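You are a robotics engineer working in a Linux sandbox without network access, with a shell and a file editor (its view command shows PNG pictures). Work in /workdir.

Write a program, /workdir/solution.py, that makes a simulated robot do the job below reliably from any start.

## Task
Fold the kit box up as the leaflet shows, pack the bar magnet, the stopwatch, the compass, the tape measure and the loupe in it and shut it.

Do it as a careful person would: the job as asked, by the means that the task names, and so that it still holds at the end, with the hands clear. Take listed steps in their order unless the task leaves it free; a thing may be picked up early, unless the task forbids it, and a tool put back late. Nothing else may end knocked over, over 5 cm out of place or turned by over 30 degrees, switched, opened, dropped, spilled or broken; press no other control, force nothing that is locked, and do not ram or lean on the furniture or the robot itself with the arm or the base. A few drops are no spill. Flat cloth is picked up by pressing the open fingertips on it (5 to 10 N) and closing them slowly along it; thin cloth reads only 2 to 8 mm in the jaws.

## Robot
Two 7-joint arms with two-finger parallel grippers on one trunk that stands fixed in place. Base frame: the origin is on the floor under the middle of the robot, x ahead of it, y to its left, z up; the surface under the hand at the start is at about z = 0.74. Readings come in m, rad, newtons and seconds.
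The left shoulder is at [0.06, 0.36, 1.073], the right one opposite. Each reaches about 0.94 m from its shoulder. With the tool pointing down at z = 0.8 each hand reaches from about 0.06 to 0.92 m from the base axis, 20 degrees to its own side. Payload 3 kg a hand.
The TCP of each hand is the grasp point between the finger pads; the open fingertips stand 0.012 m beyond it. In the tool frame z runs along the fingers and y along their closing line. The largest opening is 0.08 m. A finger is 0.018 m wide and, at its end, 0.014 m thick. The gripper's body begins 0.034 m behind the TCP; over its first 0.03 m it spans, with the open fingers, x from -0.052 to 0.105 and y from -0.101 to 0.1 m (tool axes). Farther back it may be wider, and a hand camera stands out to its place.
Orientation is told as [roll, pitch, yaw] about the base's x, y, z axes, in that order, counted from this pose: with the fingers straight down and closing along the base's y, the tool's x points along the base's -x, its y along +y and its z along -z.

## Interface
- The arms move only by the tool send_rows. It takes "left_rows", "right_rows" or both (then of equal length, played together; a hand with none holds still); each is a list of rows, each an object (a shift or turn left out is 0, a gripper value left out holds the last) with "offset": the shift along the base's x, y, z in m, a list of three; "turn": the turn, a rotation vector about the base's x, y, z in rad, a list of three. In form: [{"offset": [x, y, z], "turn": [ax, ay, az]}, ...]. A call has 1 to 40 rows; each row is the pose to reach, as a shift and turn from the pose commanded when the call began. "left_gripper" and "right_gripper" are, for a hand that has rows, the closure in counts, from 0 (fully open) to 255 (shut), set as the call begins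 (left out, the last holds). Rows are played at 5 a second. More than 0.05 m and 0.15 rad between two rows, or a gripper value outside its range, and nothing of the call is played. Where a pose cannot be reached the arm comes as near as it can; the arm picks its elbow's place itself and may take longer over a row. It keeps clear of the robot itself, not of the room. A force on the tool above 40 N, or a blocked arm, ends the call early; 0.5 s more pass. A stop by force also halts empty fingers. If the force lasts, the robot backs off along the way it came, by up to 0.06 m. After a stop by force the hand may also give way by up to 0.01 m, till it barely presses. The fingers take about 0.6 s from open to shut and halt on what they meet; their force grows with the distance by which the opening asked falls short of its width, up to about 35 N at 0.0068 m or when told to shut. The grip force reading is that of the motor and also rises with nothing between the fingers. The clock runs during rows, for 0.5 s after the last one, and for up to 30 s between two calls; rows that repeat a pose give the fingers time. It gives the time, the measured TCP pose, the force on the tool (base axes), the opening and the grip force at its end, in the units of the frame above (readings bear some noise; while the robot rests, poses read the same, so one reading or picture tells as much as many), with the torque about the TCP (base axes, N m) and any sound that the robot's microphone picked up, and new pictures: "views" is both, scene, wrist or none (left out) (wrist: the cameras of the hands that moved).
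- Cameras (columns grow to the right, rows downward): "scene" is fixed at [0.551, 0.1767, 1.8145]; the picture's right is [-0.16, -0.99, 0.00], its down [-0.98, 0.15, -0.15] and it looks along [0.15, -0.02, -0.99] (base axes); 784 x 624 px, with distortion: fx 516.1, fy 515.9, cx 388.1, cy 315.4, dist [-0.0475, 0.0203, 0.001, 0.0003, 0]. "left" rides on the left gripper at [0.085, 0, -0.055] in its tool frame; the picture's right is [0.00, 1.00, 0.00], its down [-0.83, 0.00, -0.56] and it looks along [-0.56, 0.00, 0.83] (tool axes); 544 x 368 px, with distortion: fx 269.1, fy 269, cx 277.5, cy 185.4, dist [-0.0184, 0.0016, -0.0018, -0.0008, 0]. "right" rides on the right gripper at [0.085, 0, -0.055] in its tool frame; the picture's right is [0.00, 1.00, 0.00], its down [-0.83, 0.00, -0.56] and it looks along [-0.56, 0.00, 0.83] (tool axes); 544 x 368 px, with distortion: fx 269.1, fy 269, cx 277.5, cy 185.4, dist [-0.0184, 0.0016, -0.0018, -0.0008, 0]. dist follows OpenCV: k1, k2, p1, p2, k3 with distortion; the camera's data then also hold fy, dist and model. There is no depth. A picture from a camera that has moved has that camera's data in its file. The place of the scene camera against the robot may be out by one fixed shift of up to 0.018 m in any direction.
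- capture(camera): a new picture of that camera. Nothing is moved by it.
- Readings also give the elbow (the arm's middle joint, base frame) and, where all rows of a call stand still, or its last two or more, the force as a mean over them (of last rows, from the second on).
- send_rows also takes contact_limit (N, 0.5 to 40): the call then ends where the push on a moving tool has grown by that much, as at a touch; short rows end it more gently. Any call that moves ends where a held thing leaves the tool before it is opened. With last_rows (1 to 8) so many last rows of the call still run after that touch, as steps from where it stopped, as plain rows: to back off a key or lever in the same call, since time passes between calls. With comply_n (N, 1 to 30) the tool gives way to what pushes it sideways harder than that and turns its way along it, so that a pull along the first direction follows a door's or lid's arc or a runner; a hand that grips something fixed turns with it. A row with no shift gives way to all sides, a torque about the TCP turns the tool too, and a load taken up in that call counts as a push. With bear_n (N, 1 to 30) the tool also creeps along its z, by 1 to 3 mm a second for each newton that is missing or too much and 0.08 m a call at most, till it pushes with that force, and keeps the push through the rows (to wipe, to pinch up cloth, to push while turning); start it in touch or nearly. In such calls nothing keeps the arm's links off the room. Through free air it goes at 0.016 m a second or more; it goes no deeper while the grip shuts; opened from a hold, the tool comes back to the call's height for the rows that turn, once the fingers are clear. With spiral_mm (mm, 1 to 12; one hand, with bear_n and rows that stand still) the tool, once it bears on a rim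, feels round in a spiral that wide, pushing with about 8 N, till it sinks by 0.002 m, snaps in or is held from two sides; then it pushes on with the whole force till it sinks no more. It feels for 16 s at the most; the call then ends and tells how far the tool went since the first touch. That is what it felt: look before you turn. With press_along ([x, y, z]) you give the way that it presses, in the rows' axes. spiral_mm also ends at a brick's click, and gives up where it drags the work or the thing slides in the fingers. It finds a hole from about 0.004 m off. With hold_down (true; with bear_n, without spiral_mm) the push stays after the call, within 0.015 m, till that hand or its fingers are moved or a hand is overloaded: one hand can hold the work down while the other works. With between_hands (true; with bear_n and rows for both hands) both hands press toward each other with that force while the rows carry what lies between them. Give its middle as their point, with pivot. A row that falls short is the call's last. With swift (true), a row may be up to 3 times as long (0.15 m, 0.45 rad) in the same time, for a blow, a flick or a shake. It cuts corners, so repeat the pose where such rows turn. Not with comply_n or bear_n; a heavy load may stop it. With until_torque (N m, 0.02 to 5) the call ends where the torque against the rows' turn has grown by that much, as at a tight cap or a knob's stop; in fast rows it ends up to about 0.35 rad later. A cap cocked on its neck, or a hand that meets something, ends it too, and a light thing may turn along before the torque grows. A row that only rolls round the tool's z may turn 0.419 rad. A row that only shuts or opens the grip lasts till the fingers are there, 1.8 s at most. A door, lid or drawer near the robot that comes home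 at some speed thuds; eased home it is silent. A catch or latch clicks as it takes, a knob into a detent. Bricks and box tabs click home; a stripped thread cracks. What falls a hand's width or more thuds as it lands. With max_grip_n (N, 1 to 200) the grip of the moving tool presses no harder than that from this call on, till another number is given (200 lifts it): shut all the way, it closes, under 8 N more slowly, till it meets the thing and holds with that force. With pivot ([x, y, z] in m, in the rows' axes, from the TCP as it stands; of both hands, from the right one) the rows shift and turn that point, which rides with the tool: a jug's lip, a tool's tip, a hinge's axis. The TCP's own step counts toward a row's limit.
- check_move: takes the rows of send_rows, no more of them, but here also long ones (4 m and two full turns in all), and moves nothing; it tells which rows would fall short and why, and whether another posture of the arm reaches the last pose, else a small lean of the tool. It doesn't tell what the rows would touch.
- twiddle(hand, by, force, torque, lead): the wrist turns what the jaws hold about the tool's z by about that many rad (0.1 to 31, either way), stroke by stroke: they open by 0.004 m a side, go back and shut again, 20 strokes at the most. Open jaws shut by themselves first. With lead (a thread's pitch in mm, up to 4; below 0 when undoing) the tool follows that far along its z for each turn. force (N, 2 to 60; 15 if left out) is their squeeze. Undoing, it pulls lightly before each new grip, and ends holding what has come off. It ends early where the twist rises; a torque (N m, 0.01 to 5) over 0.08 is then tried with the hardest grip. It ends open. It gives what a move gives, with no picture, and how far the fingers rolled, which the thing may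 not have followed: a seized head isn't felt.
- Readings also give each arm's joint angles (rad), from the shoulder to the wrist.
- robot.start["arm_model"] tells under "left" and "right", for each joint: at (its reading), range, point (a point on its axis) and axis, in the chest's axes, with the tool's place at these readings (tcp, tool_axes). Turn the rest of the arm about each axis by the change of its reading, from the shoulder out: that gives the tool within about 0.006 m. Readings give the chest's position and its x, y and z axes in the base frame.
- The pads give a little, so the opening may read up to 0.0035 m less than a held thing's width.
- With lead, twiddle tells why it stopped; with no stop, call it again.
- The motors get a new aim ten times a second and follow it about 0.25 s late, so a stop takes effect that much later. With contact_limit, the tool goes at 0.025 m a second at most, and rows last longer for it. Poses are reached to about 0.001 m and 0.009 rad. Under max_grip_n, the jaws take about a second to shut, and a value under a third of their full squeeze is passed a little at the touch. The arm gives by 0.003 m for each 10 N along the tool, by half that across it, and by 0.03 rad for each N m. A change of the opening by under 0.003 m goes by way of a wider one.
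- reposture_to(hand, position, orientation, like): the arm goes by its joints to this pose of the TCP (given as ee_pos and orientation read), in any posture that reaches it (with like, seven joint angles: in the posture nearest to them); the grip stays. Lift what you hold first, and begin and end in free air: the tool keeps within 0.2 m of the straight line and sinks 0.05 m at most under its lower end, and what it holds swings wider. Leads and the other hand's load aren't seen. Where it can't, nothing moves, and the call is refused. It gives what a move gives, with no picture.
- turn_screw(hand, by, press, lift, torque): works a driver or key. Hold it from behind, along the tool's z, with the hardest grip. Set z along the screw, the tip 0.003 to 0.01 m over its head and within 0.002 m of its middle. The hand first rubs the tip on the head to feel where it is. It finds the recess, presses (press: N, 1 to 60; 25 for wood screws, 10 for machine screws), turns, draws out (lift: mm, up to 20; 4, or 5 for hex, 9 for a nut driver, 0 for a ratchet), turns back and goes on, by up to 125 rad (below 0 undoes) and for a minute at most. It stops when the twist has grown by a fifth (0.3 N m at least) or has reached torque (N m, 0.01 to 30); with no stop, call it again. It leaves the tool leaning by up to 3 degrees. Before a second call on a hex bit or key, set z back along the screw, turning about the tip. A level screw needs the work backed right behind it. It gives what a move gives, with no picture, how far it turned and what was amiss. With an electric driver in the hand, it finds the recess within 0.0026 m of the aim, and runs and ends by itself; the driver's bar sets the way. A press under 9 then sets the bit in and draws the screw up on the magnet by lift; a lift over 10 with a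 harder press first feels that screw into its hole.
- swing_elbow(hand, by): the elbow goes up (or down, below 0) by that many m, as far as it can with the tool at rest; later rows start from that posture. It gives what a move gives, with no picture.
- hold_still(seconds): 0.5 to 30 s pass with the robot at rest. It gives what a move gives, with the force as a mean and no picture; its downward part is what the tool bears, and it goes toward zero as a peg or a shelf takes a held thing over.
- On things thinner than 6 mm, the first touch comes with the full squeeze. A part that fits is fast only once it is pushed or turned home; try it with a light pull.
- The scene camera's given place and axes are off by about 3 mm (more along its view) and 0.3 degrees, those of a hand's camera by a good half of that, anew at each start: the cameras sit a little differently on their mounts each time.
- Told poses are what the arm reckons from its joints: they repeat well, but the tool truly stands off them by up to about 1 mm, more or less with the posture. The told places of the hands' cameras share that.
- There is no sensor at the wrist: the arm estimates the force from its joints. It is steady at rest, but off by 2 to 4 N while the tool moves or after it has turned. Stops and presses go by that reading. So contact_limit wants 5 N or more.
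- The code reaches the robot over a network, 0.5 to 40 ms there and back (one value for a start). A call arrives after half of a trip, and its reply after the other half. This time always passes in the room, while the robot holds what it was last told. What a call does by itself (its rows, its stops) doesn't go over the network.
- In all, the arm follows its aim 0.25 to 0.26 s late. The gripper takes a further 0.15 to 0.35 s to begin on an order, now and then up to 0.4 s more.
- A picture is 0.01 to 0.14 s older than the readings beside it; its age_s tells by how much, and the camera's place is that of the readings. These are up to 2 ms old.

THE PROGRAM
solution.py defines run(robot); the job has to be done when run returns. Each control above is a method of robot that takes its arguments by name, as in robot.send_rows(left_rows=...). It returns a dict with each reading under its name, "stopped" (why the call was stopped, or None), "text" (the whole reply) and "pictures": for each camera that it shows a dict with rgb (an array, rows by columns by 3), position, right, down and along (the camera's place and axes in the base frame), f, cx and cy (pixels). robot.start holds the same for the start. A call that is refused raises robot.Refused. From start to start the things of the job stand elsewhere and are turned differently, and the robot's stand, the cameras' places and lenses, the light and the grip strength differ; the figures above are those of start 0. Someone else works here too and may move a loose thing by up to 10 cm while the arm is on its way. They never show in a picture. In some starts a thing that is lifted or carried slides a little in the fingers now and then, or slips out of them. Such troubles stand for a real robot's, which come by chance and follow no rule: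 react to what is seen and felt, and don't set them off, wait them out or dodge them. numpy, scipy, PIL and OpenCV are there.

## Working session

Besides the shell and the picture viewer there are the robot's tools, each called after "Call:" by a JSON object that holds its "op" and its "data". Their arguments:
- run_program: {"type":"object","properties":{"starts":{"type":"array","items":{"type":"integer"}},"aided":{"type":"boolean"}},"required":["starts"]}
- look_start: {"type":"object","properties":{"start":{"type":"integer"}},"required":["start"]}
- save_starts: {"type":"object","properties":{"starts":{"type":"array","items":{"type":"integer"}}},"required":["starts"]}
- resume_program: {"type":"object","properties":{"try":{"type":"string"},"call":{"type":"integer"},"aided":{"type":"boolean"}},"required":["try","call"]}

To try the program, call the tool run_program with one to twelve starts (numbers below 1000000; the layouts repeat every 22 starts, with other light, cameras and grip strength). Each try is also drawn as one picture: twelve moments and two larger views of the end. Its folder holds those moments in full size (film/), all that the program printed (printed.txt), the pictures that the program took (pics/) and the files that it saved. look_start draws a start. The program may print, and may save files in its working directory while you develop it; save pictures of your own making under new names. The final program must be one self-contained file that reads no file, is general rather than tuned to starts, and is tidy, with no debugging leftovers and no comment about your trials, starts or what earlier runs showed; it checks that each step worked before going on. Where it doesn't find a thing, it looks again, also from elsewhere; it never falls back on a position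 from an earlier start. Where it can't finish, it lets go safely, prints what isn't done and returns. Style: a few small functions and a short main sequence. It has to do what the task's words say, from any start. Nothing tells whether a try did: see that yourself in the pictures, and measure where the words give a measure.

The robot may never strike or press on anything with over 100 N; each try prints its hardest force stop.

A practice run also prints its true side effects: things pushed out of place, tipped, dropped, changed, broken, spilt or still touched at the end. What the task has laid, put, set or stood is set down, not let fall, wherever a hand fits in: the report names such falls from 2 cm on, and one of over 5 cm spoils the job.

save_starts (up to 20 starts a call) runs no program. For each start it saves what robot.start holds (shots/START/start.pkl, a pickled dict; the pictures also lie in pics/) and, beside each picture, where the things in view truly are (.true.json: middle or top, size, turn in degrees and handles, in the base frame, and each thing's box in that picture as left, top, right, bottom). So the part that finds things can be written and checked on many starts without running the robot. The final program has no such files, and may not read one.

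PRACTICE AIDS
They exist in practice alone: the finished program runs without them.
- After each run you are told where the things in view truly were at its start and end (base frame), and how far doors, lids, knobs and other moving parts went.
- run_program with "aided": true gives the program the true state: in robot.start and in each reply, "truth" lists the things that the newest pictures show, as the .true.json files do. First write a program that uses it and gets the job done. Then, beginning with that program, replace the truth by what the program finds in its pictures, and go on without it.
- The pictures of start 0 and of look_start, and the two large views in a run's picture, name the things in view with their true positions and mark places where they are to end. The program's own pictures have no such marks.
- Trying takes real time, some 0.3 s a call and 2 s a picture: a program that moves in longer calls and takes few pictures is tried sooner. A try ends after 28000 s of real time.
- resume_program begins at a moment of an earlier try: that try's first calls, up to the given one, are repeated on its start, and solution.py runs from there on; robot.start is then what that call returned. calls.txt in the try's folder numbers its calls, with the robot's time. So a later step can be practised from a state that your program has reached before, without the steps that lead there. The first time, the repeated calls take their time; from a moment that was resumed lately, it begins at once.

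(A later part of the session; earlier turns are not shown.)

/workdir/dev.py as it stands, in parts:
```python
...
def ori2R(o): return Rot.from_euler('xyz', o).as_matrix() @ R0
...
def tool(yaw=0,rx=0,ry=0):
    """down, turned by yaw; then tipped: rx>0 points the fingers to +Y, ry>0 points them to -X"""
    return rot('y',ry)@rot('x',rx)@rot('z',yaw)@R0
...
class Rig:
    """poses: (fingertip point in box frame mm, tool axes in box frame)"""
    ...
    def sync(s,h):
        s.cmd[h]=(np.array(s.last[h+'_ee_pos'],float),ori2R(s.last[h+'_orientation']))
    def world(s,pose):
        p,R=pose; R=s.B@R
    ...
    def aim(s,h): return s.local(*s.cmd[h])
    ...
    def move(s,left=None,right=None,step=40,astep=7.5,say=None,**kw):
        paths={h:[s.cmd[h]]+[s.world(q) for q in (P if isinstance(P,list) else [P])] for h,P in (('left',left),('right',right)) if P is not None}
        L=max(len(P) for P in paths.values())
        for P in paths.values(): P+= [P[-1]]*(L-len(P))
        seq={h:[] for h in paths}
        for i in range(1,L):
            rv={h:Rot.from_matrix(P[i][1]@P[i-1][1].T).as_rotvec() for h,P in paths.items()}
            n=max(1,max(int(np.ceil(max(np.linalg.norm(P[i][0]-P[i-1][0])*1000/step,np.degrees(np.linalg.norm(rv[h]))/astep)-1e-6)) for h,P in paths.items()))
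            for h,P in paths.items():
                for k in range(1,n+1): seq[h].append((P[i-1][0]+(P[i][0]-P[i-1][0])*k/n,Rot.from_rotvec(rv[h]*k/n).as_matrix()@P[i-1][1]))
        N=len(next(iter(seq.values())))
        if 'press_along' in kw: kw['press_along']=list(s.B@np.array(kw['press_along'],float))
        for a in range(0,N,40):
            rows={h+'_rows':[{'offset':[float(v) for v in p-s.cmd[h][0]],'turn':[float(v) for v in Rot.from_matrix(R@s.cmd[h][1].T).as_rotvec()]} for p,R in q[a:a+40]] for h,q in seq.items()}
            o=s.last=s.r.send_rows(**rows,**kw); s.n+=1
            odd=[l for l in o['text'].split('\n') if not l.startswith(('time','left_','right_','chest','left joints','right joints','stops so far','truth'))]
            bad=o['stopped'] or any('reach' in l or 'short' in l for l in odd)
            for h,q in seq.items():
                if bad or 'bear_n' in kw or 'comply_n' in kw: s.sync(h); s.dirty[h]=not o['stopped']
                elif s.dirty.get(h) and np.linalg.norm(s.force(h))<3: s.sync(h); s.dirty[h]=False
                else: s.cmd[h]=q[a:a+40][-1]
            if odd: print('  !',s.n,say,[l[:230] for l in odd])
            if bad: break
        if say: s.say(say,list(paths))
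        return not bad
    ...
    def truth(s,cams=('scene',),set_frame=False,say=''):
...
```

Call:
{"op": "resume_program", "data": {"try": "runs/005_start0", "call": 7, "aided": true}}

```text
start 0: the program ran to its end; ended at 42 s after 34 calls; force stops 0; side effects: kit box is still touched; picture: runs/008_start0/film.png
truly, at the start (base frame, m): kit box middle [0.732, 0.029, 0.741], turned 177.0 degrees; bar magnet middle [0.75, 0.37, 0.748], turned -79.0 degrees; kit box inside top [0.732, 0.027, 0.743], turned 177.0 degrees; stopwatch middle [0.815, -0.362, 0.748], turned -69.0 degrees; compass middle [0.585, 0.304, 0.748], turned -109.0 degrees; tape measure middle [0.905, 0.254, 0.749], turned -109.0 degrees; loupe middle [0.684, -0.37, 0.751], turned -77.0 degrees; kit box right lid wing middle [0.62, -0.179, 0.741], turned to 0.0 degrees (shut 90.0, open 0.0); kit box lid flap middle [0.717, -0.278, 0.741], turned to 0.0 degrees (shut 90.0, open 0.0); kit box lid middle [0.722, -0.18, 0.741], turned to 0.0 degrees (shut 90.0, open 0.0); kit box right back ear middle [0.615, -0.073, 0.741], turned to 0.0 degrees (shut 90.0, open 0.0); kit box left lid wing middle [0.824, -0.188, 0.741], turned to 0.0 degrees (shut 90.0, open 0.0); kit box back wall middle [0.727, -0.078, 0.741], turned to -0.0 degrees (shut 90.0, open 0.0); kit box right front ear middle [0.625, 0.142, 0.741], turned to -0.0 degrees (shut 90.0, open 0.0); kit box left back ear middle [0.839, -0.083, 0.741], turned to 0.0 degrees (shut 90.0, open 0.0); kit box inner wall middle [0.74, 0.193, 0.741], turned to -0.0 degrees (shut 90.0, open 0.0)
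truly, at the end (base frame, m): kit box middle [0.679, 0.031, 0.741], turned 176.0 degrees; bar magnet middle [0.75, 0.37, 0.748], turned -79.0 degrees; kit box inside top [0.679, 0.029, 0.743], turned 176.0 degrees; stopwatch middle [0.815, -0.362, 0.748], turned -69.0 degrees; compass middle [0.585, 0.304, 0.748], turned -109.0 degrees; tape measure middle [0.905, 0.254, 0.749], turned -109.0 degrees; loupe middle [0.684, -0.37, 0.751], turned -77.0 degrees; kit box back wall middle [0.671, -0.076, 0.742], turned to 0.1 degrees (shut 90.0, open 0.0); kit box right side middle [0.567, 0.039, 0.742], turned to 0.6 degrees (shut 90.0, open 0.0); kit box right front ear middle [0.576, 0.147, 0.742], turned to -0.0 degrees (shut 90.0, open 0.0); kit box right back ear middle [0.559, -0.067, 0.742], turned to 0.1 degrees (shut 90.0, open 0.0); kit box front wall middle [0.687, 0.138, 0.742], turned to 0.1 degrees (shut 90.0, open 0.0); kit box left back ear middle [0.783, -0.084, 0.742], turned to 0.2 degrees (shut 90.0, open 0.0); kit box left side middle [0.791, 0.022, 0.742], turned to 0.2 degrees (shut 90.0, open 0.0); kit box wall top middle [0.69, 0.167, 0.742], turned to -0.0 degrees (shut 90.0, open 0.0); kit box lid middle [0.663, -0.178, 0.742], turned to -0.1 degrees (shut 90.0, open 0.0)
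truly, parts that move: kit box right lid wing turns from 90 (shut) to 0 (open) degrees: 0 at the start, 0 to 0 on the way, 0 at the end; kit box lid flap turns from 90 (shut) to 0 (open) degrees: 0 at the start, 0 to 0 on the way, 0 at the end; kit box lid turns from 90 (shut) to 0 (open) degrees: 0 at the start, -0.1 to 0 on the way, -0.1 at the end; kit box right back ear turns from 90 (shut) to 0 (open) degrees: 0 at the start, 0 to 0.1 on the way, 0.1 at the end; kit box left lid wing turns from 90 (shut) to 0 (open) degrees: 0 at the start, 0 to 0 on the way, 0 at the end; kit box back wall turns from 90 (shut) to 0 (open) degrees: -0 at the start, -0 to 0.1 on the way, 0.1 at the end; kit box right front ear turns from 90 (shut) to 0 (open) degrees: -0 at the start, -0 to -0 on the way, -0 at the end; kit box left back ear turns from 90 (shut) to 0 (open) degrees: 0 at the start, 0 to 0.2 on the way, 0.2 at the end
   T  box [0.677, 0.031, 0.741] yaw -3.5 tilt 0 nS=0 fS=0 nBE=0 fBE=0 FW=0 BW=0 LID=-0 nW=0 fW=0
-- 4 2.5 0
  ! 4 None ["stopped in row 1 (left hand): the force on the tool changed by as much as was asked; the commanded pose now lies on the row's line, as far along as the tool got"]
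z 1.6391290471956204
5 press: l [-96.8  49.7   4.4] F[-6.7 -0.1  3.9] g79.9
6 lift: l [-92.   49.8  20.2] F[ 0.4 -0.8 -0.8] g79.9
   T  box [0.677, 0.031, 0.741] yaw -3.5 tilt 0 nS=1 fS=0 nFE=-0 nBE=0 fBE=0 FW=0 WT=-0 BW=0 LID=-0
   T  box [0.677, 0.031, 0.741] yaw -3.5 tilt 0 nS=1 fS=0 nFE=-0 nBE=0 fBE=0 FW=0 WT=-0 BW=0 LID=-0
-- 4 4 0
  ! 12 None ["stopped in row 1 (left hand): the force on the tool changed by as much as was asked; the commanded pose now lies on the row's line, as far along as the tool got"]
z 1.3391290471956534
13 press: l [-95.8  50.6   4.2] F[-8.9  0.2  4.2] g79.9
14 lift: l [-90.   50.3  19.8] F[-0.  -1.1 -1. ] g79.9
   T  box [0.679, 0.031, 0.741] yaw -4.3 tilt 0 nS=0 fS=0 nFE=-0 nBE=0 fBE=0 FW=0 WT=-0 BW=0 LID=-0
   T  box [0.678, 0.031, 0.741] yaw -3.9 tilt 0 nS=0 fS=0 nFE=-0 nBE=0 fBE=0 FW=0 WT=-0 BW=0 LID=-0
-- 4 0 8
  ! 20 None ["stopped in row 1 (left hand): the force on the tool changed by as much as was asked; the commanded pose now lies on the row's line, as far along as the tool got"]
z 1.6391290471956212
21 press: l [-96.8  49.9   4.7] F[ 0.6 -0.5  0.3] g79.9
22 bear: l [-96.1  49.6   4. ] F[-7.8  0.1  1.5] g79.9
23 lift: l [-83.   50.1  18.9] F[ 0.3 -0.3 -1.2] g79.9
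   T  box [0.679, 0.031, 0.741] yaw -4.0 tilt 0 nS=1 fS=0 nFE=-0 nBE=0 fBE=0 FW=0 WT=-0 IW=-0 BW=0
   T  box [0.679, 0.031, 0.741] yaw -4.3 tilt 0 nS=1 fS=0 nFE=-0 nBE=0 fBE=0 FW=0 WT=-0 BW=0 LID=-0
-- 10 3 0
  ! 29 None ["stopped in row 1 (left hand): the force on the tool changed by as much as was asked; the commanded pose now lies on the row's line, as far along as the tool got"]
z 2.9250314160657327
30 press: l [-97.3  49.5   9.9] F[-9.   0.7  3.8] g79.9
31 lift: l [-91.5  50.5  25.3] F[ 1.   0.2 -0.3] g79.9
   T  box [0.679, 0.031, 0.741] yaw -4.3 tilt 0 nS=1 fS=0 nFE=-0 nBE=0 fBE=0 FW=0 WT=-0 BW=0 LID=-0
   T  box [0.679, 0.031, 0.741] yaw -4.3 tilt 0 nS=1 fS=0 nFE=-0 nBE=0 fBE=0 FW=0 WT=-0 BW=0 LID=-0
```

```bash
cd /workdir; cat > e1.py <<'EOF'
def run(robot):
    g=Rig(robot); g.truth(set_frame=True)
    tilt,bias=4,3
    LH=tool(-90,ry=-tilt)
    ax=LH[:,1]*np.sign(LH[0,1])   # closing line toward +X
    def at(x,z): return (np.array([x,30,z])+40*ax,LH)   # outer pad's tip edge at (x,z)
    g.move(left=at(-146,40),left_gripper=0)
    g.move(left=at(-146,8))
    z=1.2; x=-137
    g.move(left=[at(x-5,z)]*3,say='down')
    g.move(left=[at(x+bias,z)]*3,say='press',views='both'); g.truth((None,))
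    def arc(a): a=np.radians(a); return at(x+bias+51.6*(1-np.cos(a)),z+51.6*np.sin(a))
    for a in (2,4,6,8,10,12,14):
        g.move(left=[arc(a)]*3,say='lift',views='both'); g.truth((None,))
EOF
cat dev.py e1.py > solution.py
```

```text
(no output)
```

Call:
{"op": "resume_program", "data": {"try": "runs/005_start0", "call": 7, "aided": true}}

```text
start 0: the program ran to its end; ended at 23 s after 12 calls; force stops 0; side effects: kit box is still touched; picture: runs/009_start0/film.png
truly, at the start (base frame, m): kit box middle [0.732, 0.029, 0.741], turned 177.0 degrees; bar magnet middle [0.75, 0.37, 0.748], turned -79.0 degrees; kit box inside top [0.732, 0.027, 0.743], turned 177.0 degrees; stopwatch middle [0.815, -0.362, 0.748], turned -69.0 degrees; compass middle [0.585, 0.304, 0.748], turned -109.0 degrees; tape measure middle [0.905, 0.254, 0.749], turned -109.0 degrees; loupe middle [0.684, -0.37, 0.751], turned -77.0 degrees; kit box right lid wing middle [0.62, -0.179, 0.741], turned to 0.0 degrees (shut 90.0, open 0.0); kit box lid flap middle [0.717, -0.278, 0.741], turned to 0.0 degrees (shut 90.0, open 0.0); kit box lid middle [0.722, -0.18, 0.741], turned to 0.0 degrees (shut 90.0, open 0.0); kit box right back ear middle [0.615, -0.073, 0.741], turned to 0.0 degrees (shut 90.0, open 0.0); kit box left lid wing middle [0.824, -0.188, 0.741], turned to 0.0 degrees (shut 90.0, open 0.0); kit box back wall middle [0.727, -0.078, 0.741], turned to -0.0 degrees (shut 90.0, open 0.0); kit box right front ear middle [0.625, 0.142, 0.741], turned to -0.0 degrees (shut 90.0, open 0.0); kit box left back ear middle [0.839, -0.083, 0.741], turned to 0.0 degrees (shut 90.0, open 0.0); kit box inner wall middle [0.74, 0.193, 0.741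], turned to -0.0 degrees (shut 90.0, open 0.0)
truly, at the end (base frame, m): kit box middle [0.678, 0.031, 0.741], turned 176.0 degrees; bar magnet middle [0.75, 0.37, 0.748], turned -79.0 degrees; kit box inside top [0.678, 0.03, 0.743], turned 176.0 degrees; stopwatch middle [0.815, -0.362, 0.748], turned -69.0 degrees; compass middle [0.585, 0.304, 0.748], turned -109.0 degrees; tape measure middle [0.905, 0.254, 0.749], turned -109.0 degrees; loupe middle [0.684, -0.37, 0.751], turned -77.0 degrees; kit box right side middle [0.566, 0.038, 0.742], turned to 0.7 degrees (shut 90.0, open 0.0); kit box back wall middle [0.671, -0.076, 0.741], turned to 0.1 degrees (shut 90.0, open 0.0); kit box right front ear middle [0.573, 0.146, 0.742], turned to -0.0 degrees (shut 90.0, open 0.0); kit box right back ear middle [0.559, -0.068, 0.742], turned to 0.1 degrees (shut 90.0, open 0.0); kit box front wall middle [0.684, 0.138, 0.742], turned to 0.1 degrees (shut 90.0, open 0.0); kit box left back ear middle [0.783, -0.082, 0.742], turned to 0.2 degrees (shut 90.0, open 0.0); kit box left side middle [0.79, 0.024, 0.742], turned to 0.2 degrees (shut 90.0, open 0.0); kit box wall top middle [0.686, 0.167, 0.742], turned to -0.0 degrees (shut 90.0, open 0.0); kit box lid middle [0.665, -0.178, 0.742], turned to -0.1 degrees (shut 90.0, open 0.0)
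truly, parts that move: kit box right lid wing turns from 90 (shut) to 0 (open) degrees: 0 at the start, 0 to 0 on the way, 0 at the end; kit box lid flap turns from 90 (shut) to 0 (open) degrees: 0 at the start, 0 to 0 on the way, 0 at the end; kit box lid turns from 90 (shut) to 0 (open) degrees: 0 at the start, -0.1 to 0 on the way, -0.1 at the end; kit box right back ear turns from 90 (shut) to 0 (open) degrees: 0 at the start, 0 to 0.1 on the way, 0.1 at the end; kit box left lid wing turns from 90 (shut) to 0 (open) degrees: 0 at the start, 0 to 0 on the way, 0 at the end; kit box back wall turns from 90 (shut) to 0 (open) degrees: -0 at the start, -0 to 0.1 on the way, 0.1 at the end; kit box right front ear turns from 90 (shut) to 0 (open) degrees: -0 at the start, -0 to -0 on the way, -0 at the end; kit box left back ear turns from 90 (shut) to 0 (open) degrees: 0 at the start, 0 to 0.2 on the way, 0.2 at the end
   T  box [0.677, 0.031, 0.741] yaw -3.5 tilt 0 nS=0 fS=0 nBE=0 fBE=0 FW=0 BW=0 LID=-0 nW=0 fW=0
4 down: l [-102.1   30.7    4.8] F[-4.  -2.2  5.9] g79.9
5 press: l [-96.7  29.8   4.2] F[-10.4  -3.6   7.3] g79.9
   T  box [0.677, 0.031, 0.741] yaw -3.5 tilt 0 nS=0 fS=0 nFE=-0 nBE=0 fBE=0 FW=0 WT=-0 BW=0 LID=-0
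6 lift: l [-96.5  29.9   4.4] F[-9.7 -4.5  5. ] g79.9
   T  box [0.677, 0.031, 0.741] yaw -3.5 tilt 0 nS=0 fS=0 nFE=-0 nBE=0 fBE=0 FW=0 WT=-0 BW=0 LID=-0
7 lift: l [-96.2  29.8   6. ] F[-9.7 -3.3  2.6] g79.9
   T  box [0.677, 0.031, 0.741] yaw -3.5 tilt 0 nS=2 fS=0 nFE=-0 nBE=0 fBE=0 FW=0 WT=-0 BW=0 LID=-0
8 lift: l [-96.1  30.1   7.4] F[-9.3 -2.9  2.7] g79.9
   T  box [0.678, 0.031, 0.741] yaw -3.9 tilt 0 nS=3 fS=0 nFE=-0 nBE=0 fBE=0 FW=0 WT=-0 BW=0 LID=-0
9 lift: l [-95.6  30.2   8.8] F[-9.9 -3.1  2.1] g79.9
   T  box [0.678, 0.031, 0.741] yaw -3.9 tilt 0 nS=5 fS=0 nFE=-0 nBE=0 fBE=0 FW=0 WT=-0 BW=0 LID=-0
10 lift: l [-93.1  29.7  12.7] F[-3.7 -3.2  4.3] g79.9
   T  box [0.678, 0.031, 0.741] yaw -3.9 tilt 0 nS=1 fS=0 nFE=-0 nBE=0 fBE=0 FW=0 WT=-0 BW=0 LID=-0
11 lift: l [-93.1  29.7  14.1] F[-3.9 -3.1  4.5] g79.9
   T  box [0.678, 0.031, 0.741] yaw -3.9 tilt 0 nS=1 fS=0 nFE=-0 nBE=0 fBE=0 FW=0 WT=-0 BW=0 LID=-0
12 lift: l [-92.4  29.7  16.2] F[-3.7 -3.1  4. ] g79.9
   T  box [0.678, 0.031, 0.741] yaw -3.9 tilt 0 nS=1 fS=0 nFE=-0 nBE=0 fBE=0 FW=0 WT=-0 BW=0 LID=-0
```

```bash
cd /workdir; python3 -c "
import cv2,glob,numpy as np
d=sorted(glob.glob('runs/*'))[-1]
f=sorted(glob.glob(d+'/pics/*left.png'))[-8:]; print(f)
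ims=[cv2.resize(cv2.imread(x)[::-1,::-1][20:170,330:480],None,fx=2.6,fy=2.6,interpolation=cv2.INTER_CUBIC) for x in f]
cv2.imwrite('tmp/a.png',np.vstack([np.hstack(ims[:4]),np.hstack(ims[4:])]))
"
```

```text
['runs/009_start0/pics/015_left.png', 'runs/009_start0/pics/016_left.png', 'runs/009_start0/pics/017_left.png', 'runs/009_start0/pics/018_left.png', 'runs/009_start0/pics/019_left.png', 'runs/009_start0/pics/020_left.png', 'runs/009_start0/pics/021_left.png', 'runs/009_start0/pics/022_left.png']
```

View /workdir/tmp/a.png

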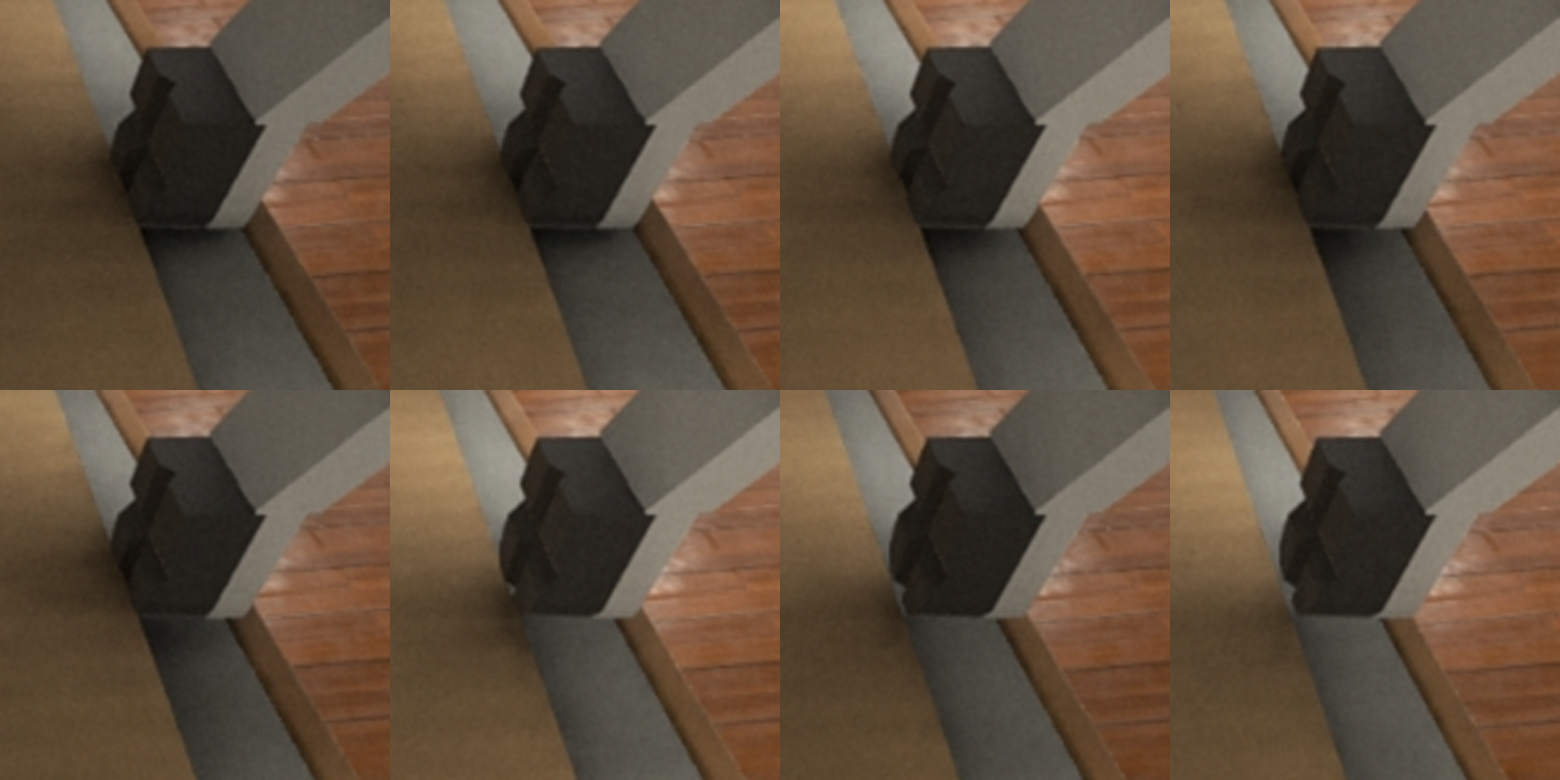

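```bash
cd /workdir; sed -i 's/            if odd: print(/            odd=[l for l in odd if "as much as was asked" not in l]\n            if odd: print(/' dev.py; cat > e1.py <<'EOF'
def run(robot):
    g=Rig(robot); g.truth(set_frame=True)
    p,R=g.aim('right'); g.move(right=(p+(0,0,20),R))
    RH=tool(90,rx=10)
    g.move(right=((30,-50,25),RH)); g.move(right=((30,-50,8),RH))
    g.move(right=((30,-50,-3),RH),contact_limit=6,say='touch')
    g.move(right=[g.aim('right')]*8,bear_n=25,press_along=(0,0,-1),hold_down=True,say='hold')
    for tilt,bias,twice in ((2,4,0),(0,4,0),(2,6,0)):
        print('--',tilt,bias)
        LH=tool(0,ry=tilt)
        def at(x,z): return (np.array([x,-20,z])+8.8*LH[:,0],LH)   # leading tip edge at (x,z)
        g.move(left=at(-146,40),left_gripper=255)
        g.move(left=at(-146,8))
        g.move(left=at(-146,-4),contact_limit=5)
        z=(g.aim('left')[0]-8.8*LH[:,0])[2]-0.7; print('z',z)
        x=-138
        g.move(left=[at(x-3,z)]+[at(x+bias,z)]*3,say='press')
        def arc(a): a=np.radians(a); return at(x+bias+51.6*(1-np.cos(a)),z+51.6*np.sin(a))
        for a in (6,10,14,20):
            g.move(left=[arc(a-2),arc(a),arc(a)],say='lift',views='both'); T=g.truth((None,))
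            if a>6 and T['kit box right side']['now']<4: break
        p,R=g.aim('left')
        g.move(left=(p+(-15,0,0),R)); g.truth(('scene',),True)
EOF
cat dev.py e1.py > solution.py
```

```text
(no output)
```

Call:
{"op": "resume_program", "data": {"try": "runs/005_start0", "call": 7, "aided": true}}

```text
start 0: the program ran to its end; ended at 34 s after 30 calls; force stops 1, the hardest at 40 N; side effects: kit box is still touched; picture: runs/010_start0/film.png
truly, at the start (base frame, m): kit box middle [0.732, 0.029, 0.741], turned 177.0 degrees; bar magnet middle [0.75, 0.37, 0.748], turned -79.0 degrees; kit box inside top [0.732, 0.027, 0.743], turned 177.0 degrees; stopwatch middle [0.815, -0.362, 0.748], turned -69.0 degrees; compass middle [0.585, 0.304, 0.748], turned -109.0 degrees; tape measure middle [0.905, 0.254, 0.749], turned -109.0 degrees; loupe middle [0.684, -0.37, 0.751], turned -77.0 degrees; kit box right lid wing middle [0.62, -0.179, 0.741], turned to 0.0 degrees (shut 90.0, open 0.0); kit box lid flap middle [0.717, -0.278, 0.741], turned to 0.0 degrees (shut 90.0, open 0.0); kit box lid middle [0.722, -0.18, 0.741], turned to 0.0 degrees (shut 90.0, open 0.0); kit box right back ear middle [0.615, -0.073, 0.741], turned to 0.0 degrees (shut 90.0, open 0.0); kit box left lid wing middle [0.824, -0.188, 0.741], turned to 0.0 degrees (shut 90.0, open 0.0); kit box back wall middle [0.727, -0.078, 0.741], turned to -0.0 degrees (shut 90.0, open 0.0); kit box right front ear middle [0.625, 0.142, 0.741], turned to -0.0 degrees (shut 90.0, open 0.0); kit box left back ear middle [0.839, -0.083, 0.741], turned to 0.0 degrees (shut 90.0, open 0.0); kit box inner wall middle [0.74, 0.193, 0.741], turned to -0.0 degrees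 (shut 90.0, open 0.0)
truly, at the end (base frame, m): kit box middle [0.679, 0.032, 0.741], turned 177.0 degrees; bar magnet middle [0.75, 0.37, 0.748], turned -79.0 degrees; kit box inside top [0.679, 0.031, 0.743], turned 177.0 degrees; stopwatch middle [0.815, -0.362, 0.748], turned -69.0 degrees; compass middle [0.585, 0.304, 0.748], turned -109.0 degrees; tape measure middle [0.905, 0.254, 0.749], turned -109.0 degrees; loupe middle [0.684, -0.37, 0.751], turned -77.0 degrees; kit box back wall middle [0.673, -0.075, 0.741], turned to 0.1 degrees (shut 90.0, open 0.0); kit box right side middle [0.567, 0.039, 0.742], turned to 0.2 degrees (shut 90.0, open 0.0); kit box left side middle [0.791, 0.026, 0.742], turned to 0.3 degrees (shut 90.0, open 0.0); kit box left back ear middle [0.785, -0.081, 0.742], turned to 0.4 degrees (shut 90.0, open 0.0); kit box right front ear middle [0.573, 0.146, 0.742], turned to -0.0 degrees (shut 90.0, open 0.0); kit box right back ear middle [0.561, -0.068, 0.742], turned to 0.2 degrees (shut 90.0, open 0.0); kit box lid middle [0.667, -0.177, 0.742], turned to -0.1 degrees (shut 90.0, open 0.0); kit box front wall middle [0.685, 0.139, 0.742], turned to 0.0 degrees (shut 90.0, open 0.0); kit box left lid wing middle [0.768, -0.186, 0.742], turned to 0.0 degrees (shut 90.0, open 0.0)
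truly, parts that move: kit box right lid wing turns from 90 (shut) to 0 (open) degrees: 0 at the start, 0 to 0 on the way, 0 at the end; kit box lid flap turns from 90 (shut) to 0 (open) degrees: 0 at the start, 0 to 0 on the way, 0 at the end; kit box lid turns from 90 (shut) to 0 (open) degrees: 0 at the start, -0.1 to 0 on the way, -0.1 at the end; kit box right back ear turns from 90 (shut) to 0 (open) degrees: 0 at the start, 0 to 0.2 on the way, 0.2 at the end; kit box left lid wing turns from 90 (shut) to 0 (open) degrees: 0 at the start, 0 to 0 on the way, 0 at the end; kit box back wall turns from 90 (shut) to 0 (open) degrees: -0 at the start, -0 to 0.1 on the way, 0.1 at the end; kit box right front ear turns from 90 (shut) to 0 (open) degrees: -0 at the start, -0 to -0 on the way, -0 at the end; kit box left back ear turns from 90 (shut) to 0 (open) degrees: 0 at the start, 0 to 0.4 on the way, 0.4 at the end
t of reach, approached as far as the arm can: row 1 (row 1: the arm would meet the other arm; short by 0.035 m and 0.0 rad)']
z 118.20117598079209
  ! 18 press ['left hand out of reach, approached as far as the arm can: row 1 (row 1: the arm would meet the other arm; short by 0.033 m and 0.017 rad)']
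18 press: l [-164.7   44.2  118.9] F[ 0.  -0.3  0. ] g0.0
  ! 19 lift ['left hand out of reach, approached as far as the arm can: row 1 (row 1: the arm would meet the other arm; short by 0.034 m and 0.017 rad)']
19 lift: l [-164.7   44.2  118.9] F[-0.1 -0.   0.2] g0.0
   T  box [0.679, 0.032, 0.741] yaw -3.5 tilt 0 nS=0 fS=0 nFE=-0 fFE=-0 nBE=0 FW=0 BW=0 LID=-0 fW=0
  ! 20 lift ['left hand out of reach, approached as far as the arm can: row 1 (row 1: the arm would meet the other arm; short by 0.034 m and 0.017 rad)']
20 lift: l [-164.7   44.2  118.9] F[ 0.1 -0.2  0.2] g0.0
   T  box [0.679, 0.032, 0.741] yaw -3.5 tilt 0 nS=0 fS=0 nFE=-0 fFE=-0 nBE=0 FW=0 BW=0 LID=-0 fW=0
   T  box [0.679, 0.032, 0.741] yaw -3.5 tilt 0 nS=0 fS=0 nFE=-0 fFE=-0 nBE=0 FW=0 BW=0 LID=-0 fW=0
-- 2 6
  ! 23 None ['left hand out of reach, approached as far as the arm can: row 2 (row 2: the arm would meet the other arm; short by 0.03 m and 0.0 rad)']
  ! 24 None ['left hand out of reach, approached as far as the arm can: row 1 (row 1: the arm would meet the other arm; short by 0.029 m and 0.0 rad)']
  ! 25 None ['left hand out of reach, approached as far as the arm can: row 2 (row 2: the arm would meet the other arm; short by 0.022 m and 0.0 rad)']
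z 45.698337999691454
  ! 26 press ['left hand out of reach, approached as far as the arm can: row 1 (row 1: the arm would meet the other arm; short by 0.026 m and 0.017 rad)']
26 press: l [-163.3    1.7   46.9] F[-0.8 -0.6 -0.5] g0.0
  ! 27 lift ['left hand out of reach, approached as far as the arm can: row 1 (row 1: the arm would meet the other arm; short by 0.031 m and 0.017 rad)']
27 lift: l [-163.3    1.7   46.9] F[-0.6 -0.7 -0.4] g0.0
   T  box [0.679, 0.032, 0.741] yaw -3.5 tilt 0 nS=0 fS=0 nFE=-0 fFE=-0 nBE=0 FW=0 BW=0 LID=-0 fW=0
  ! 28 lift ['left hand out of reach, approached as far as the arm can: row 1 (row 1: the arm would meet the other arm; short by 0.032 m and 0.017 rad)']
28 lift: l [-163.3    1.7   46.9] F[-0.6 -0.6 -0.6] g0.0
   T  box [0.679, 0.032, 0.741] yaw -3.5 tilt 0 nS=0 fS=0 nFE=-0 fFE=-0 nBE=0 FW=0 BW=0 LID=-0 fW=0
   T  box [0.679, 0.032, 0.741] yaw -3.5 tilt 0 nS=0 fS=0 nFE=-0 fFE=-0 nBE=0 FW=0 BW=0 LID=-0 fW=0
```

```bash
cd /workdir; head -12 runs/010_start0/printed.txt | cut -c1-260; python3 -c "
import cv2,glob
f=sorted(glob.glob('runs/010_start0/film/*'))
im=cv2.imread(f[-1]); print(im.shape); cv2.imwrite('tmp/a.png',im)"
```

```text
   T  box [0.677, 0.031, 0.741] yaw -3.5 tilt 0 nS=0 fS=0 nBE=0 fBE=0 FW=0 BW=0 LID=-0 nW=0 fW=0
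  ! 4 None ['stopped in row 1 (right hand): the force on the tool passed its limit at 40 N (the readings are from after the stop); the commanded pose is now the measured one']
5 touch: r [ 27.4 -49.9   4.7] F[ 0.9 -0.5  1.6] g79.9
6 hold: r [ 28.4 -49.4   4.2] F[-6.4 -4.2 25. ] g79.9
-- 2 4
  ! 7 None ['left hand out of reach, approached as far as the arm can: row 6 (row 6: the arm would meet the other arm; short by 0.015 m and 0.0 rad)']
  ! 8 None ['left hand out of reach, approached as far as the arm can: row 1 (row 1: the arm would meet the other arm; short by 0.039 m and 0.0 rad)']
  ! 9 None ['left hand out of reach, approached as far as the arm can: row 1 (row 1: the arm would meet the other arm; short by 0.034 m and 0.0 rad)']
z 140.79553033177893
  ! 10 press ['left hand out of reach, approached as far as the arm can: row 1 (row 1: the arm would meet the other arm; short by 0.028 m and 0.017 rad)']
10 press: l [-151.3   64.   141.8] F[0.1 0.1 0.2] g0.0
  ! 11 lift ['left hand out of reach, approached as far as the arm can: row 1 (row 1: the arm would meet the other arm; short by 0.028 m and 0.017 rad)']
(400, 640, 3)
```

View /workdir/tmp/a.png

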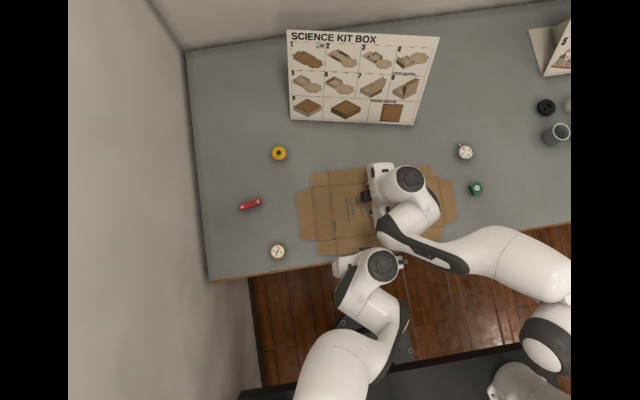

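```bash
cd /workdir; python3 - <<'EOF'
s=open('dev.py').read()
s=s.replace("""        s.cmd[h]=(np.array(s.last[h+'_ee_pos'],float),ori2R(s.last[h+'_orientation']))
""","""        R=ori2R(s.last[h+'_orientation']); F=np.array(s.last[h+'_wrist_force'],float)
        if np.linalg.norm(F)<4: F*=0
        s.cmd[h]=(np.array(s.last[h+'_ee_pos'],float)-R@((R.T@F)*[1.5e-4,1.5e-4,3e-4]),R)
""")
open('dev.py','w').write(s)
EOF
cat > e1.py <<'EOF'
def run(robot):
    g=Rig(robot); g.truth(set_frame=True)
    g.move(right=[g.aim('right')]*8,bear_n=28,press_along=(0,0,-1),hold_down=True,say='hold')
    for tilt,bias in ((2,3),(0,3),(2,5),(-3,4)):
        print('--',tilt,bias)
        LH=tool(0,ry=tilt)
        def at(x,z): return (np.array([x,35,z])+8.8*LH[:,0],LH)   # leading tip edge at (x,z)
        g.move(left=at(-146,40),left_gripper=255)
        g.move(left=at(-146,8))
        g.move(left=at(-146,-4),contact_limit=5)
        z=(g.aim('left')[0]-8.8*LH[:,0])[2]-0.7; print('z',z)
        x=-138
        g.move(left=[at(x-3,z)]+[at(x+bias,z)]*3,say='press')
        def arc(a): a=np.radians(a); return at(x+bias+51.6*(1-np.cos(a)),z+51.6*np.sin(a))
        for a in (6,10,14,20):
            g.move(left=[arc(a-2),arc(a),arc(a)],say='lift',views='both'); T=g.truth((None,))
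            if a>6 and T['kit box right side']['now']<4: break
        p,R=g.aim('left')
        g.move(left=(p+(-15,0,0),R)); g.truth(('scene',),True)
EOF
cat dev.py e1.py > solution.py
```

```text
(no output)
```

Call:
{"op": "resume_program", "data": {"try": "runs/005_start0", "call": 7, "aided": true}}

```text
start 0: the program ran to its end; ended at 41 s after 34 calls; force stops 5, the hardest at 40 N; side effects: kit box is still touched; picture: runs/011_start0/film.png
truly, at the start (base frame, m): kit box middle [0.732, 0.029, 0.741], turned 177.0 degrees; bar magnet middle [0.75, 0.37, 0.748], turned -79.0 degrees; kit box inside top [0.732, 0.027, 0.743], turned 177.0 degrees; stopwatch middle [0.815, -0.362, 0.748], turned -69.0 degrees; compass middle [0.585, 0.304, 0.748], turned -109.0 degrees; tape measure middle [0.905, 0.254, 0.749], turned -109.0 degrees; loupe middle [0.684, -0.37, 0.751], turned -77.0 degrees; kit box right lid wing middle [0.62, -0.179, 0.741], turned to 0.0 degrees (shut 90.0, open 0.0); kit box lid flap middle [0.717, -0.278, 0.741], turned to 0.0 degrees (shut 90.0, open 0.0); kit box lid middle [0.722, -0.18, 0.741], turned to 0.0 degrees (shut 90.0, open 0.0); kit box right back ear middle [0.615, -0.073, 0.741], turned to 0.0 degrees (shut 90.0, open 0.0); kit box left lid wing middle [0.824, -0.188, 0.741], turned to 0.0 degrees (shut 90.0, open 0.0); kit box back wall middle [0.727, -0.078, 0.741], turned to -0.0 degrees (shut 90.0, open 0.0); kit box right front ear middle [0.625, 0.142, 0.741], turned to -0.0 degrees (shut 90.0, open 0.0); kit box left back ear middle [0.839, -0.083, 0.741], turned to 0.0 degrees (shut 90.0, open 0.0); kit box inner wall middle [0.74, 0.193, 0.741], turned to -0.0 degrees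 (shut 90.0, open 0.0)
truly, at the end (base frame, m): kit box middle [0.686, 0.03, 0.741], turned 175.0 degrees; bar magnet middle [0.75, 0.37, 0.748], turned -79.0 degrees; kit box inside top [0.686, 0.029, 0.743], turned 175.0 degrees; stopwatch middle [0.815, -0.362, 0.748], turned -69.0 degrees; compass middle [0.585, 0.304, 0.748], turned -109.0 degrees; tape measure middle [0.905, 0.254, 0.749], turned -109.0 degrees; loupe middle [0.684, -0.37, 0.751], turned -77.0 degrees; kit box back wall middle [0.677, -0.077, 0.741], turned to 0.0 degrees (shut 90.0, open 0.0); kit box right side middle [0.575, 0.04, 0.742], turned to 0.1 degrees (shut 90.0, open 0.0); kit box right front ear middle [0.584, 0.147, 0.742], turned to 0.0 degrees (shut 90.0, open 0.0); kit box right back ear middle [0.566, -0.067, 0.742], turned to 0.1 degrees (shut 90.0, open 0.0); kit box left back ear middle [0.789, -0.086, 0.742], turned to 0.2 degrees (shut 90.0, open 0.0); kit box left side middle [0.798, 0.021, 0.742], turned to 0.2 degrees (shut 90.0, open 0.0); kit box lid middle [0.669, -0.178, 0.741], turned to -0.0 degrees (shut 90.0, open 0.0); kit box front wall middle [0.695, 0.137, 0.742], turned to 0.0 degrees (shut 90.0, open 0.0); kit box wall top middle [0.698, 0.166, 0.742], turned to -0.0 degrees (shut 90.0, open 0.0)
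truly, parts that move: kit box right lid wing turns from 90 (shut) to 0 (open) degrees: 0 at the start, 0 to 0 on the way, 0 at the end; kit box lid flap turns from 90 (shut) to 0 (open) degrees: 0 at the start, 0 to 0 on the way, 0 at the end; kit box lid turns from 90 (shut) to 0 (open) degrees: 0 at the start, -0.1 to 0 on the way, -0 at the end; kit box right back ear turns from 90 (shut) to 0 (open) degrees: 0 at the start, 0 to 0.1 on the way, 0.1 at the end; kit box left lid wing turns from 90 (shut) to 0 (open) degrees: 0 at the start, 0 to 0 on the way, 0 at the end; kit box back wall turns from 90 (shut) to 0 (open) degrees: -0 at the start, -0 to 0.2 on the way, 0 at the end; kit box right front ear turns from 90 (shut) to 0 (open) degrees: -0 at the start, -0 to -0 on the way, 0 at the end; kit box left back ear turns from 90 (shut) to 0 (open) degrees: 0 at the start, 0 to 0.2 on the way, 0.2 at the end
 0 nS=0 fS=0 nFE=-0 nBE=0 fBE=0 FW=0 WT=-0 BW=0 LID=-0
8 lift: l [-143.4   34.1   10. ] F[ 1.7  0.6 -1.3] g0.0
   T  box [0.678, 0.031, 0.741] yaw -3.9 tilt 0 nS=0 fS=0 nFE=-0 nBE=0 fBE=0 FW=0 WT=-0 BW=0 LID=-0
   T  box [0.678, 0.031, 0.741] yaw -3.9 tilt 0 nS=0 fS=0 nFE=-0 nBE=0 fBE=0 FW=0 BW=0 LID=-0 fW=0
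-- 0 3
  ! 13 None ['stopped in row 1 (left hand): the force on the tool passed its limit at 40 N (the readings are from after the stop); the commanded pose is now the measured one']
z 0.3000239999919947
  ! 14 press ['stopped in row 2 (left hand): the force on the tool passed its limit at 40 N (the readings are from after the stop); the commanded pose is now the measured one']
14 press: l [-151.3   33.6    1.3] F[-0.5 -1.2  1.6] g0.0
15 lift: l [-143.8   35.3    4.9] F[-0.8 -0.7  0.7] g0.0
   T  box [0.68, 0.031, 0.741] yaw -4.3 tilt 0 nS=0 fS=0 nFE=-0 nBE=0 fBE=0 FW=0 WT=-0 BW=0 LID=-0
16 lift: l [-143.4   35.2    9. ] F[ 0.1 -1.1 -0.2] g0.0
   T  box [0.68, 0.031, 0.741] yaw -4.3 tilt 0 nS=0 fS=0 nFE=-0 nBE=0 fBE=0 FW=0 WT=-0 BW=0 LID=-0
   T  box [0.68, 0.031, 0.741] yaw -4.3 tilt 0 nS=0 fS=0 nFE=-0 nBE=0 fBE=0 FW=0 BW=0 LID=-0 fW=0
-- 2 5
  ! 21 None ['stopped in row 1 (left hand): the force on the tool passed its limit at 40 N (the readings are from after the stop); the commanded pose is now the measured one']
z 0.5994418230042879
22 press: l [-142.1   34.7    1.6] F[-1.2  0.4  1.3] g0.0
23 lift: l [-141.4   35.     6.3] F[-0.4  0.7 -0.5] g0.0
   T  box [0.684, 0.03, 0.741] yaw -4.8 tilt 0 nS=0 fS=0 nFE=0 nBE=0 fBE=0 FW=0 WT=-0 BW=0 LID=-0
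24 lift: l [-140.5   34.8    9.6] F[ 0.1  0.9 -1.4] g0.0
   T  box [0.684, 0.03, 0.741] yaw -4.8 tilt 0 nS=0 fS=0 nFE=0 nBE=0 fBE=0 FW=0 WT=-0 BW=0 LID=-0
   T  box [0.684, 0.03, 0.741] yaw -4.8 tilt 0 nS=0 fS=0 nFE=0 nBE=0 fBE=0 FW=0 BW=0 LID=-0 fW=0
-- -3 4
z 1.5767767594594633
  ! 30 press ['stopped in row 3 (left hand): the force on the tool passed its limit at 40 N (the readings are from after the stop); the commanded pose is now the measured one']
30 press: l [-148.4   34.4    1.8] F[-0.3  1.2 -0.2] g0.0
31 lift: l [-142.5   35.2    6. ] F[-0.2 -0.2 -0.3] g0.0
   T  box [0.686, 0.03, 0.741] yaw -4.8 tilt 0 nS=0 fS=0 nFE=0 nBE=0 fBE=0 FW=0 WT=-0 BW=0 LID=-0
32 lift: l [-142.    35.2    9.6] F[-1.2 -0.7 -0.5] g0.0
   T  box [0.686, 0.03, 0.741] yaw -4.8 tilt 0 nS=0 fS=0 nFE=0 nBE=0 fBE=0 FW=0 WT=-0 BW=0 LID=-0
   T  box [0.686, 0.03, 0.741] yaw -4.8 tilt 0 nS=0 fS=0 nFE=0 nBE=0 fBE=0 FW=0 WT=-0 BW=0 LID=-0
```

```bash
cd /workdir; head -9 runs/011_start0/printed.txt | cut -c1-200
cat > e1.py <<'EOF'
def run(robot):
    g=Rig(robot); g.truth(set_frame=True)
    g.move(right=[g.aim('right')]*8,bear_n=25,press_along=(0,0,-1),hold_down=True,say='hold')
    for tilt,bias in ((2,2),(2,3.5),(-3,3)):
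        print('--',tilt,bias)
        LH=tool(0,ry=tilt)
        def at(x,z): return (np.array([x,35,z])+8.8*LH[:,0],LH)   # leading tip edge at (x,z)
        g.move(left=at(-146,40),left_gripper=255)
        g.move(left=at(-142,5),step=10)
        g.move(left=at(-142,-2),contact_limit=5,step=0.5)
        z=(g.aim('left')[0]-8.8*LH[:,0])[2]; print('z',z)
        x=-138
        g.move(left=[at(x+bias,z)]*3,step=0.7,say='press')
        def arc(a): a=np.radians(a); return at(x+bias+51.6*(1-np.cos(a)),z+51.6*np.sin(a))
        for a in (6,10,14,20):
            g.move(left=[arc(a-2),arc(a),arc(a)],say='lift',views='both',step=1.5); T=g.truth((None,))
            if a>6 and T['kit box right side']['now']<4: break
        p,R=g.aim('left')
        g.move(left=(p+(-15,0,0),R)); g.truth(('scene',),True)
EOF
sed -i "s/' '.join(f\"{v}={T\[k\]\['now'\]:.0f}\" for k,v in SHORT.items() if k in T))/' '.join(f\"{v}={T[k]['now']:.0f}\" for k,v in SHORT.items() if k in T and abs(T[k]['now'])>0.5))/" dev.py
cat dev.py e1.py > solution.py
```

```text
   T  box [0.677, 0.031, 0.741] yaw -3.5 tilt 0 nS=0 fS=0 nBE=0 fBE=0 FW=0 BW=0 LID=-0 nW=0 fW=0
2 hold: r [-10.9 -59.8   5.5] F[-4.7 -4.6 27.4] g79.7
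-- 2 3
z 0.5994178360790641
  ! 6 press ['stopped in row 3 (left hand): the force on the tool passed its limit at 40 N (the readings are from after the stop); the commanded pose is now the measured one']
6 press: l [-150.3   34.9    1.2] F[ 0.8  0.1 -0.8] g13.9
7 lift: l [-144.5   34.     6.2] F[ 1.5  0.2 -1.1] g0.0
   T  box [0.678, 0.031, 0.741] yaw -3.9 tilt 0 nS=0 fS=0 nFE=-0 nBE=0 fBE=0 FW=0 WT=-0 BW=0 LID=-0
8 lift: l [-143.4   34.1   10. ] F[ 1.7  0.6 -1.3] g0.0
```

Call:
{"op": "resume_program", "data": {"try": "runs/005_start0", "call": 7, "aided": true}}

```text
start 0: the program ran to its end; ended at 51 s after 27 calls; force stops 0; side effects: kit box is still touched; picture: runs/012_start0/film.png
truly, at the start (base frame, m): kit box middle [0.732, 0.029, 0.741], turned 177.0 degrees; bar magnet middle [0.75, 0.37, 0.748], turned -79.0 degrees; kit box inside top [0.732, 0.027, 0.743], turned 177.0 degrees; stopwatch middle [0.815, -0.362, 0.748], turned -69.0 degrees; compass middle [0.585, 0.304, 0.748], turned -109.0 degrees; tape measure middle [0.905, 0.254, 0.749], turned -109.0 degrees; loupe middle [0.684, -0.37, 0.751], turned -77.0 degrees; kit box right lid wing middle [0.62, -0.179, 0.741], turned to 0.0 degrees (shut 90.0, open 0.0); kit box lid flap middle [0.717, -0.278, 0.741], turned to 0.0 degrees (shut 90.0, open 0.0); kit box lid middle [0.722, -0.18, 0.741], turned to 0.0 degrees (shut 90.0, open 0.0); kit box right back ear middle [0.615, -0.073, 0.741], turned to 0.0 degrees (shut 90.0, open 0.0); kit box left lid wing middle [0.824, -0.188, 0.741], turned to 0.0 degrees (shut 90.0, open 0.0); kit box back wall middle [0.727, -0.078, 0.741], turned to -0.0 degrees (shut 90.0, open 0.0); kit box right front ear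 middle [0.625, 0.142, 0.741], turned to -0.0 degrees (shut 90.0, open 0.0); kit box left back ear middle [0.839, -0.083, 0.741], turned to 0.0 degrees (shut 90.0, open 0.0); kit box inner wall middle [0.74, 0.193, 0.741], turned to -0.0 degrees (shut 90.0, open 0.0)
truly, at the end (base frame, m): kit box middle [0.678, 0.032, 0.741], turned 177.0 degrees; bar magnet middle [0.75, 0.37, 0.748], turned -79.0 degrees; kit box inside top [0.678, 0.03, 0.743], turned 177.0 degrees; stopwatch middle [0.815, -0.362, 0.748], turned -69.0 degrees; compass middle [0.585, 0.304, 0.748], turned -109.0 degrees; tape measure middle [0.905, 0.254, 0.749], turned -109.0 degrees; loupe middle [0.684, -0.37, 0.751], turned -77.0 degrees; kit box back wall middle [0.672, -0.075, 0.741], turned to 0.2 degrees (shut 90.0, open 0.0); kit box right side middle [0.566, 0.039, 0.742], turned to 1.3 degrees (shut 90.0, open 0.0); kit box right front ear middle [0.573, 0.146, 0.742], turned to -0.0 degrees (shut 90.0, open 0.0); kit box right back ear middle [0.56, -0.068, 0.742], turned to 0.1 degrees (shut 90.0, open 0.0); kit box left back ear middle [0.783, -0.082, 0.742], turned to 0.2 degrees (shut 90.0, open 0.0); kit box left side middle [0.79, 0.025, 0.742], turned to 0.2 degrees (shut 90.0, open 0.0); kit box lid middle [0.665, -0.177, 0.742], turned to -0.2 degrees (shut 90.0, open 0.0); kit box front wall middle [0.685, 0.139, 0.742], turned to 0.1 degrees (shut 90.0, open 0.0); kit box left lid wing middle [0.767, -0.186, 0.742], turned to 0.0 degrees (shut 90.0, open 0.0)
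truly, parts that move: kit box right lid wing turns from 90 (shut) to 0 (open) degrees: 0 at the start, 0 to 0 on the way, 0 at the end; kit box lid flap turns from 90 (shut) to 0 (open) degrees: 0 at the start, 0 to 0 on the way, 0 at the end; kit box lid turns from 90 (shut) to 0 (open) degrees: 0 at the start, -0.2 to 0 on the way, -0.2 at the end; kit box right back ear turns from 90 (shut) to 0 (open) degrees: 0 at the start, 0 to 0.1 on the way, 0.1 at the end; kit box left lid wing turns from 90 (shut) to 0 (open) degrees: 0 at the start, 0 to 0 on the way, 0 at the end; kit box back wall turns from 90 (shut) to 0 (open) degrees: -0 at the start, -0 to 0.2 on the way, 0.2 at the end; kit box right front ear turns from 90 (shut) to 0 (open) degrees: -0 at the start, -0 to -0 on the way, -0 at the end; kit box left back ear turns from 90 (shut) to 0 (open) degrees: 0 at the start, 0 to 0.2 on the way, 0.2 at the end
   T  box [0.677, 0.031, 0.741] yaw -3.5 tilt 0 
2 hold: r [-11.  -59.8   5.6] F[-3.9 -4.2 25.2] g79.7
-- 2 2
z 1.1002576640296022
6 press: l [-145.8   35.6    1.4] F[-3.6  1.1  0.8] g0.0
7 lift: l [-145.9   35.3    5.8] F[-3.7  0.7 -1. ] g0.0
   T  box [0.677, 0.032, 0.741] yaw -3.4 tilt 0 nS=2
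8 lift: l [-143.8   35.2    9.9] F[-0.4  0.6 -1.3] g0.0
   T  box [0.677, 0.032, 0.741] yaw -3.4 tilt 0 nS=2
   T  box [0.677, 0.032, 0.741] yaw -3.4 tilt 0 nS=2
-- 2 3.5
z 1.1002576640296022
14 press: l [-145.4   35.1    1.4] F[-6.1  2.1  1.7] g0.0
15 lift: l [-145.    35.5    5. ] F[-3.9  0.6 -1.7] g0.0
   T  box [0.678, 0.032, 0.741] yaw -3.4 tilt 0 nS=5
16 lift: l [-144.4   35.2    8.8] F[-4.7  0.3 -1.8] g0.0
   T  box [0.678, 0.032, 0.741] yaw -3.4 tilt 0 nS=7
17 lift: l [-141.6   35.8   13.7] F[-0.7  1.1 -1.6] g0.0
   T  box [0.678, 0.032, 0.741] yaw -3.4 tilt 0 nS=1
   T  box [0.678, 0.032, 0.741] yaw -3.4 tilt 0 nS=1
-- -3 3
z 2.3770703608620867
23 press: l [-145.7   35.3    1.4] F[-3.4 -0.  -0.2] g0.0
24 lift: l [-145.5   35.     5.8] F[-2.1 -0.6 -1.4] g0.0
   T  box [0.678, 0.032, 0.741] yaw -3.4 tilt 0 nS=3
25 lift: l [-143.1   34.9   11. ] F[-0.4 -0.3 -1.4] g0.0
   T  box [0.678, 0.032, 0.741] yaw -3.4 tilt 0 nS=1
   T  box [0.678, 0.032, 0.741] yaw -3.4 tilt 0 nS=1
```

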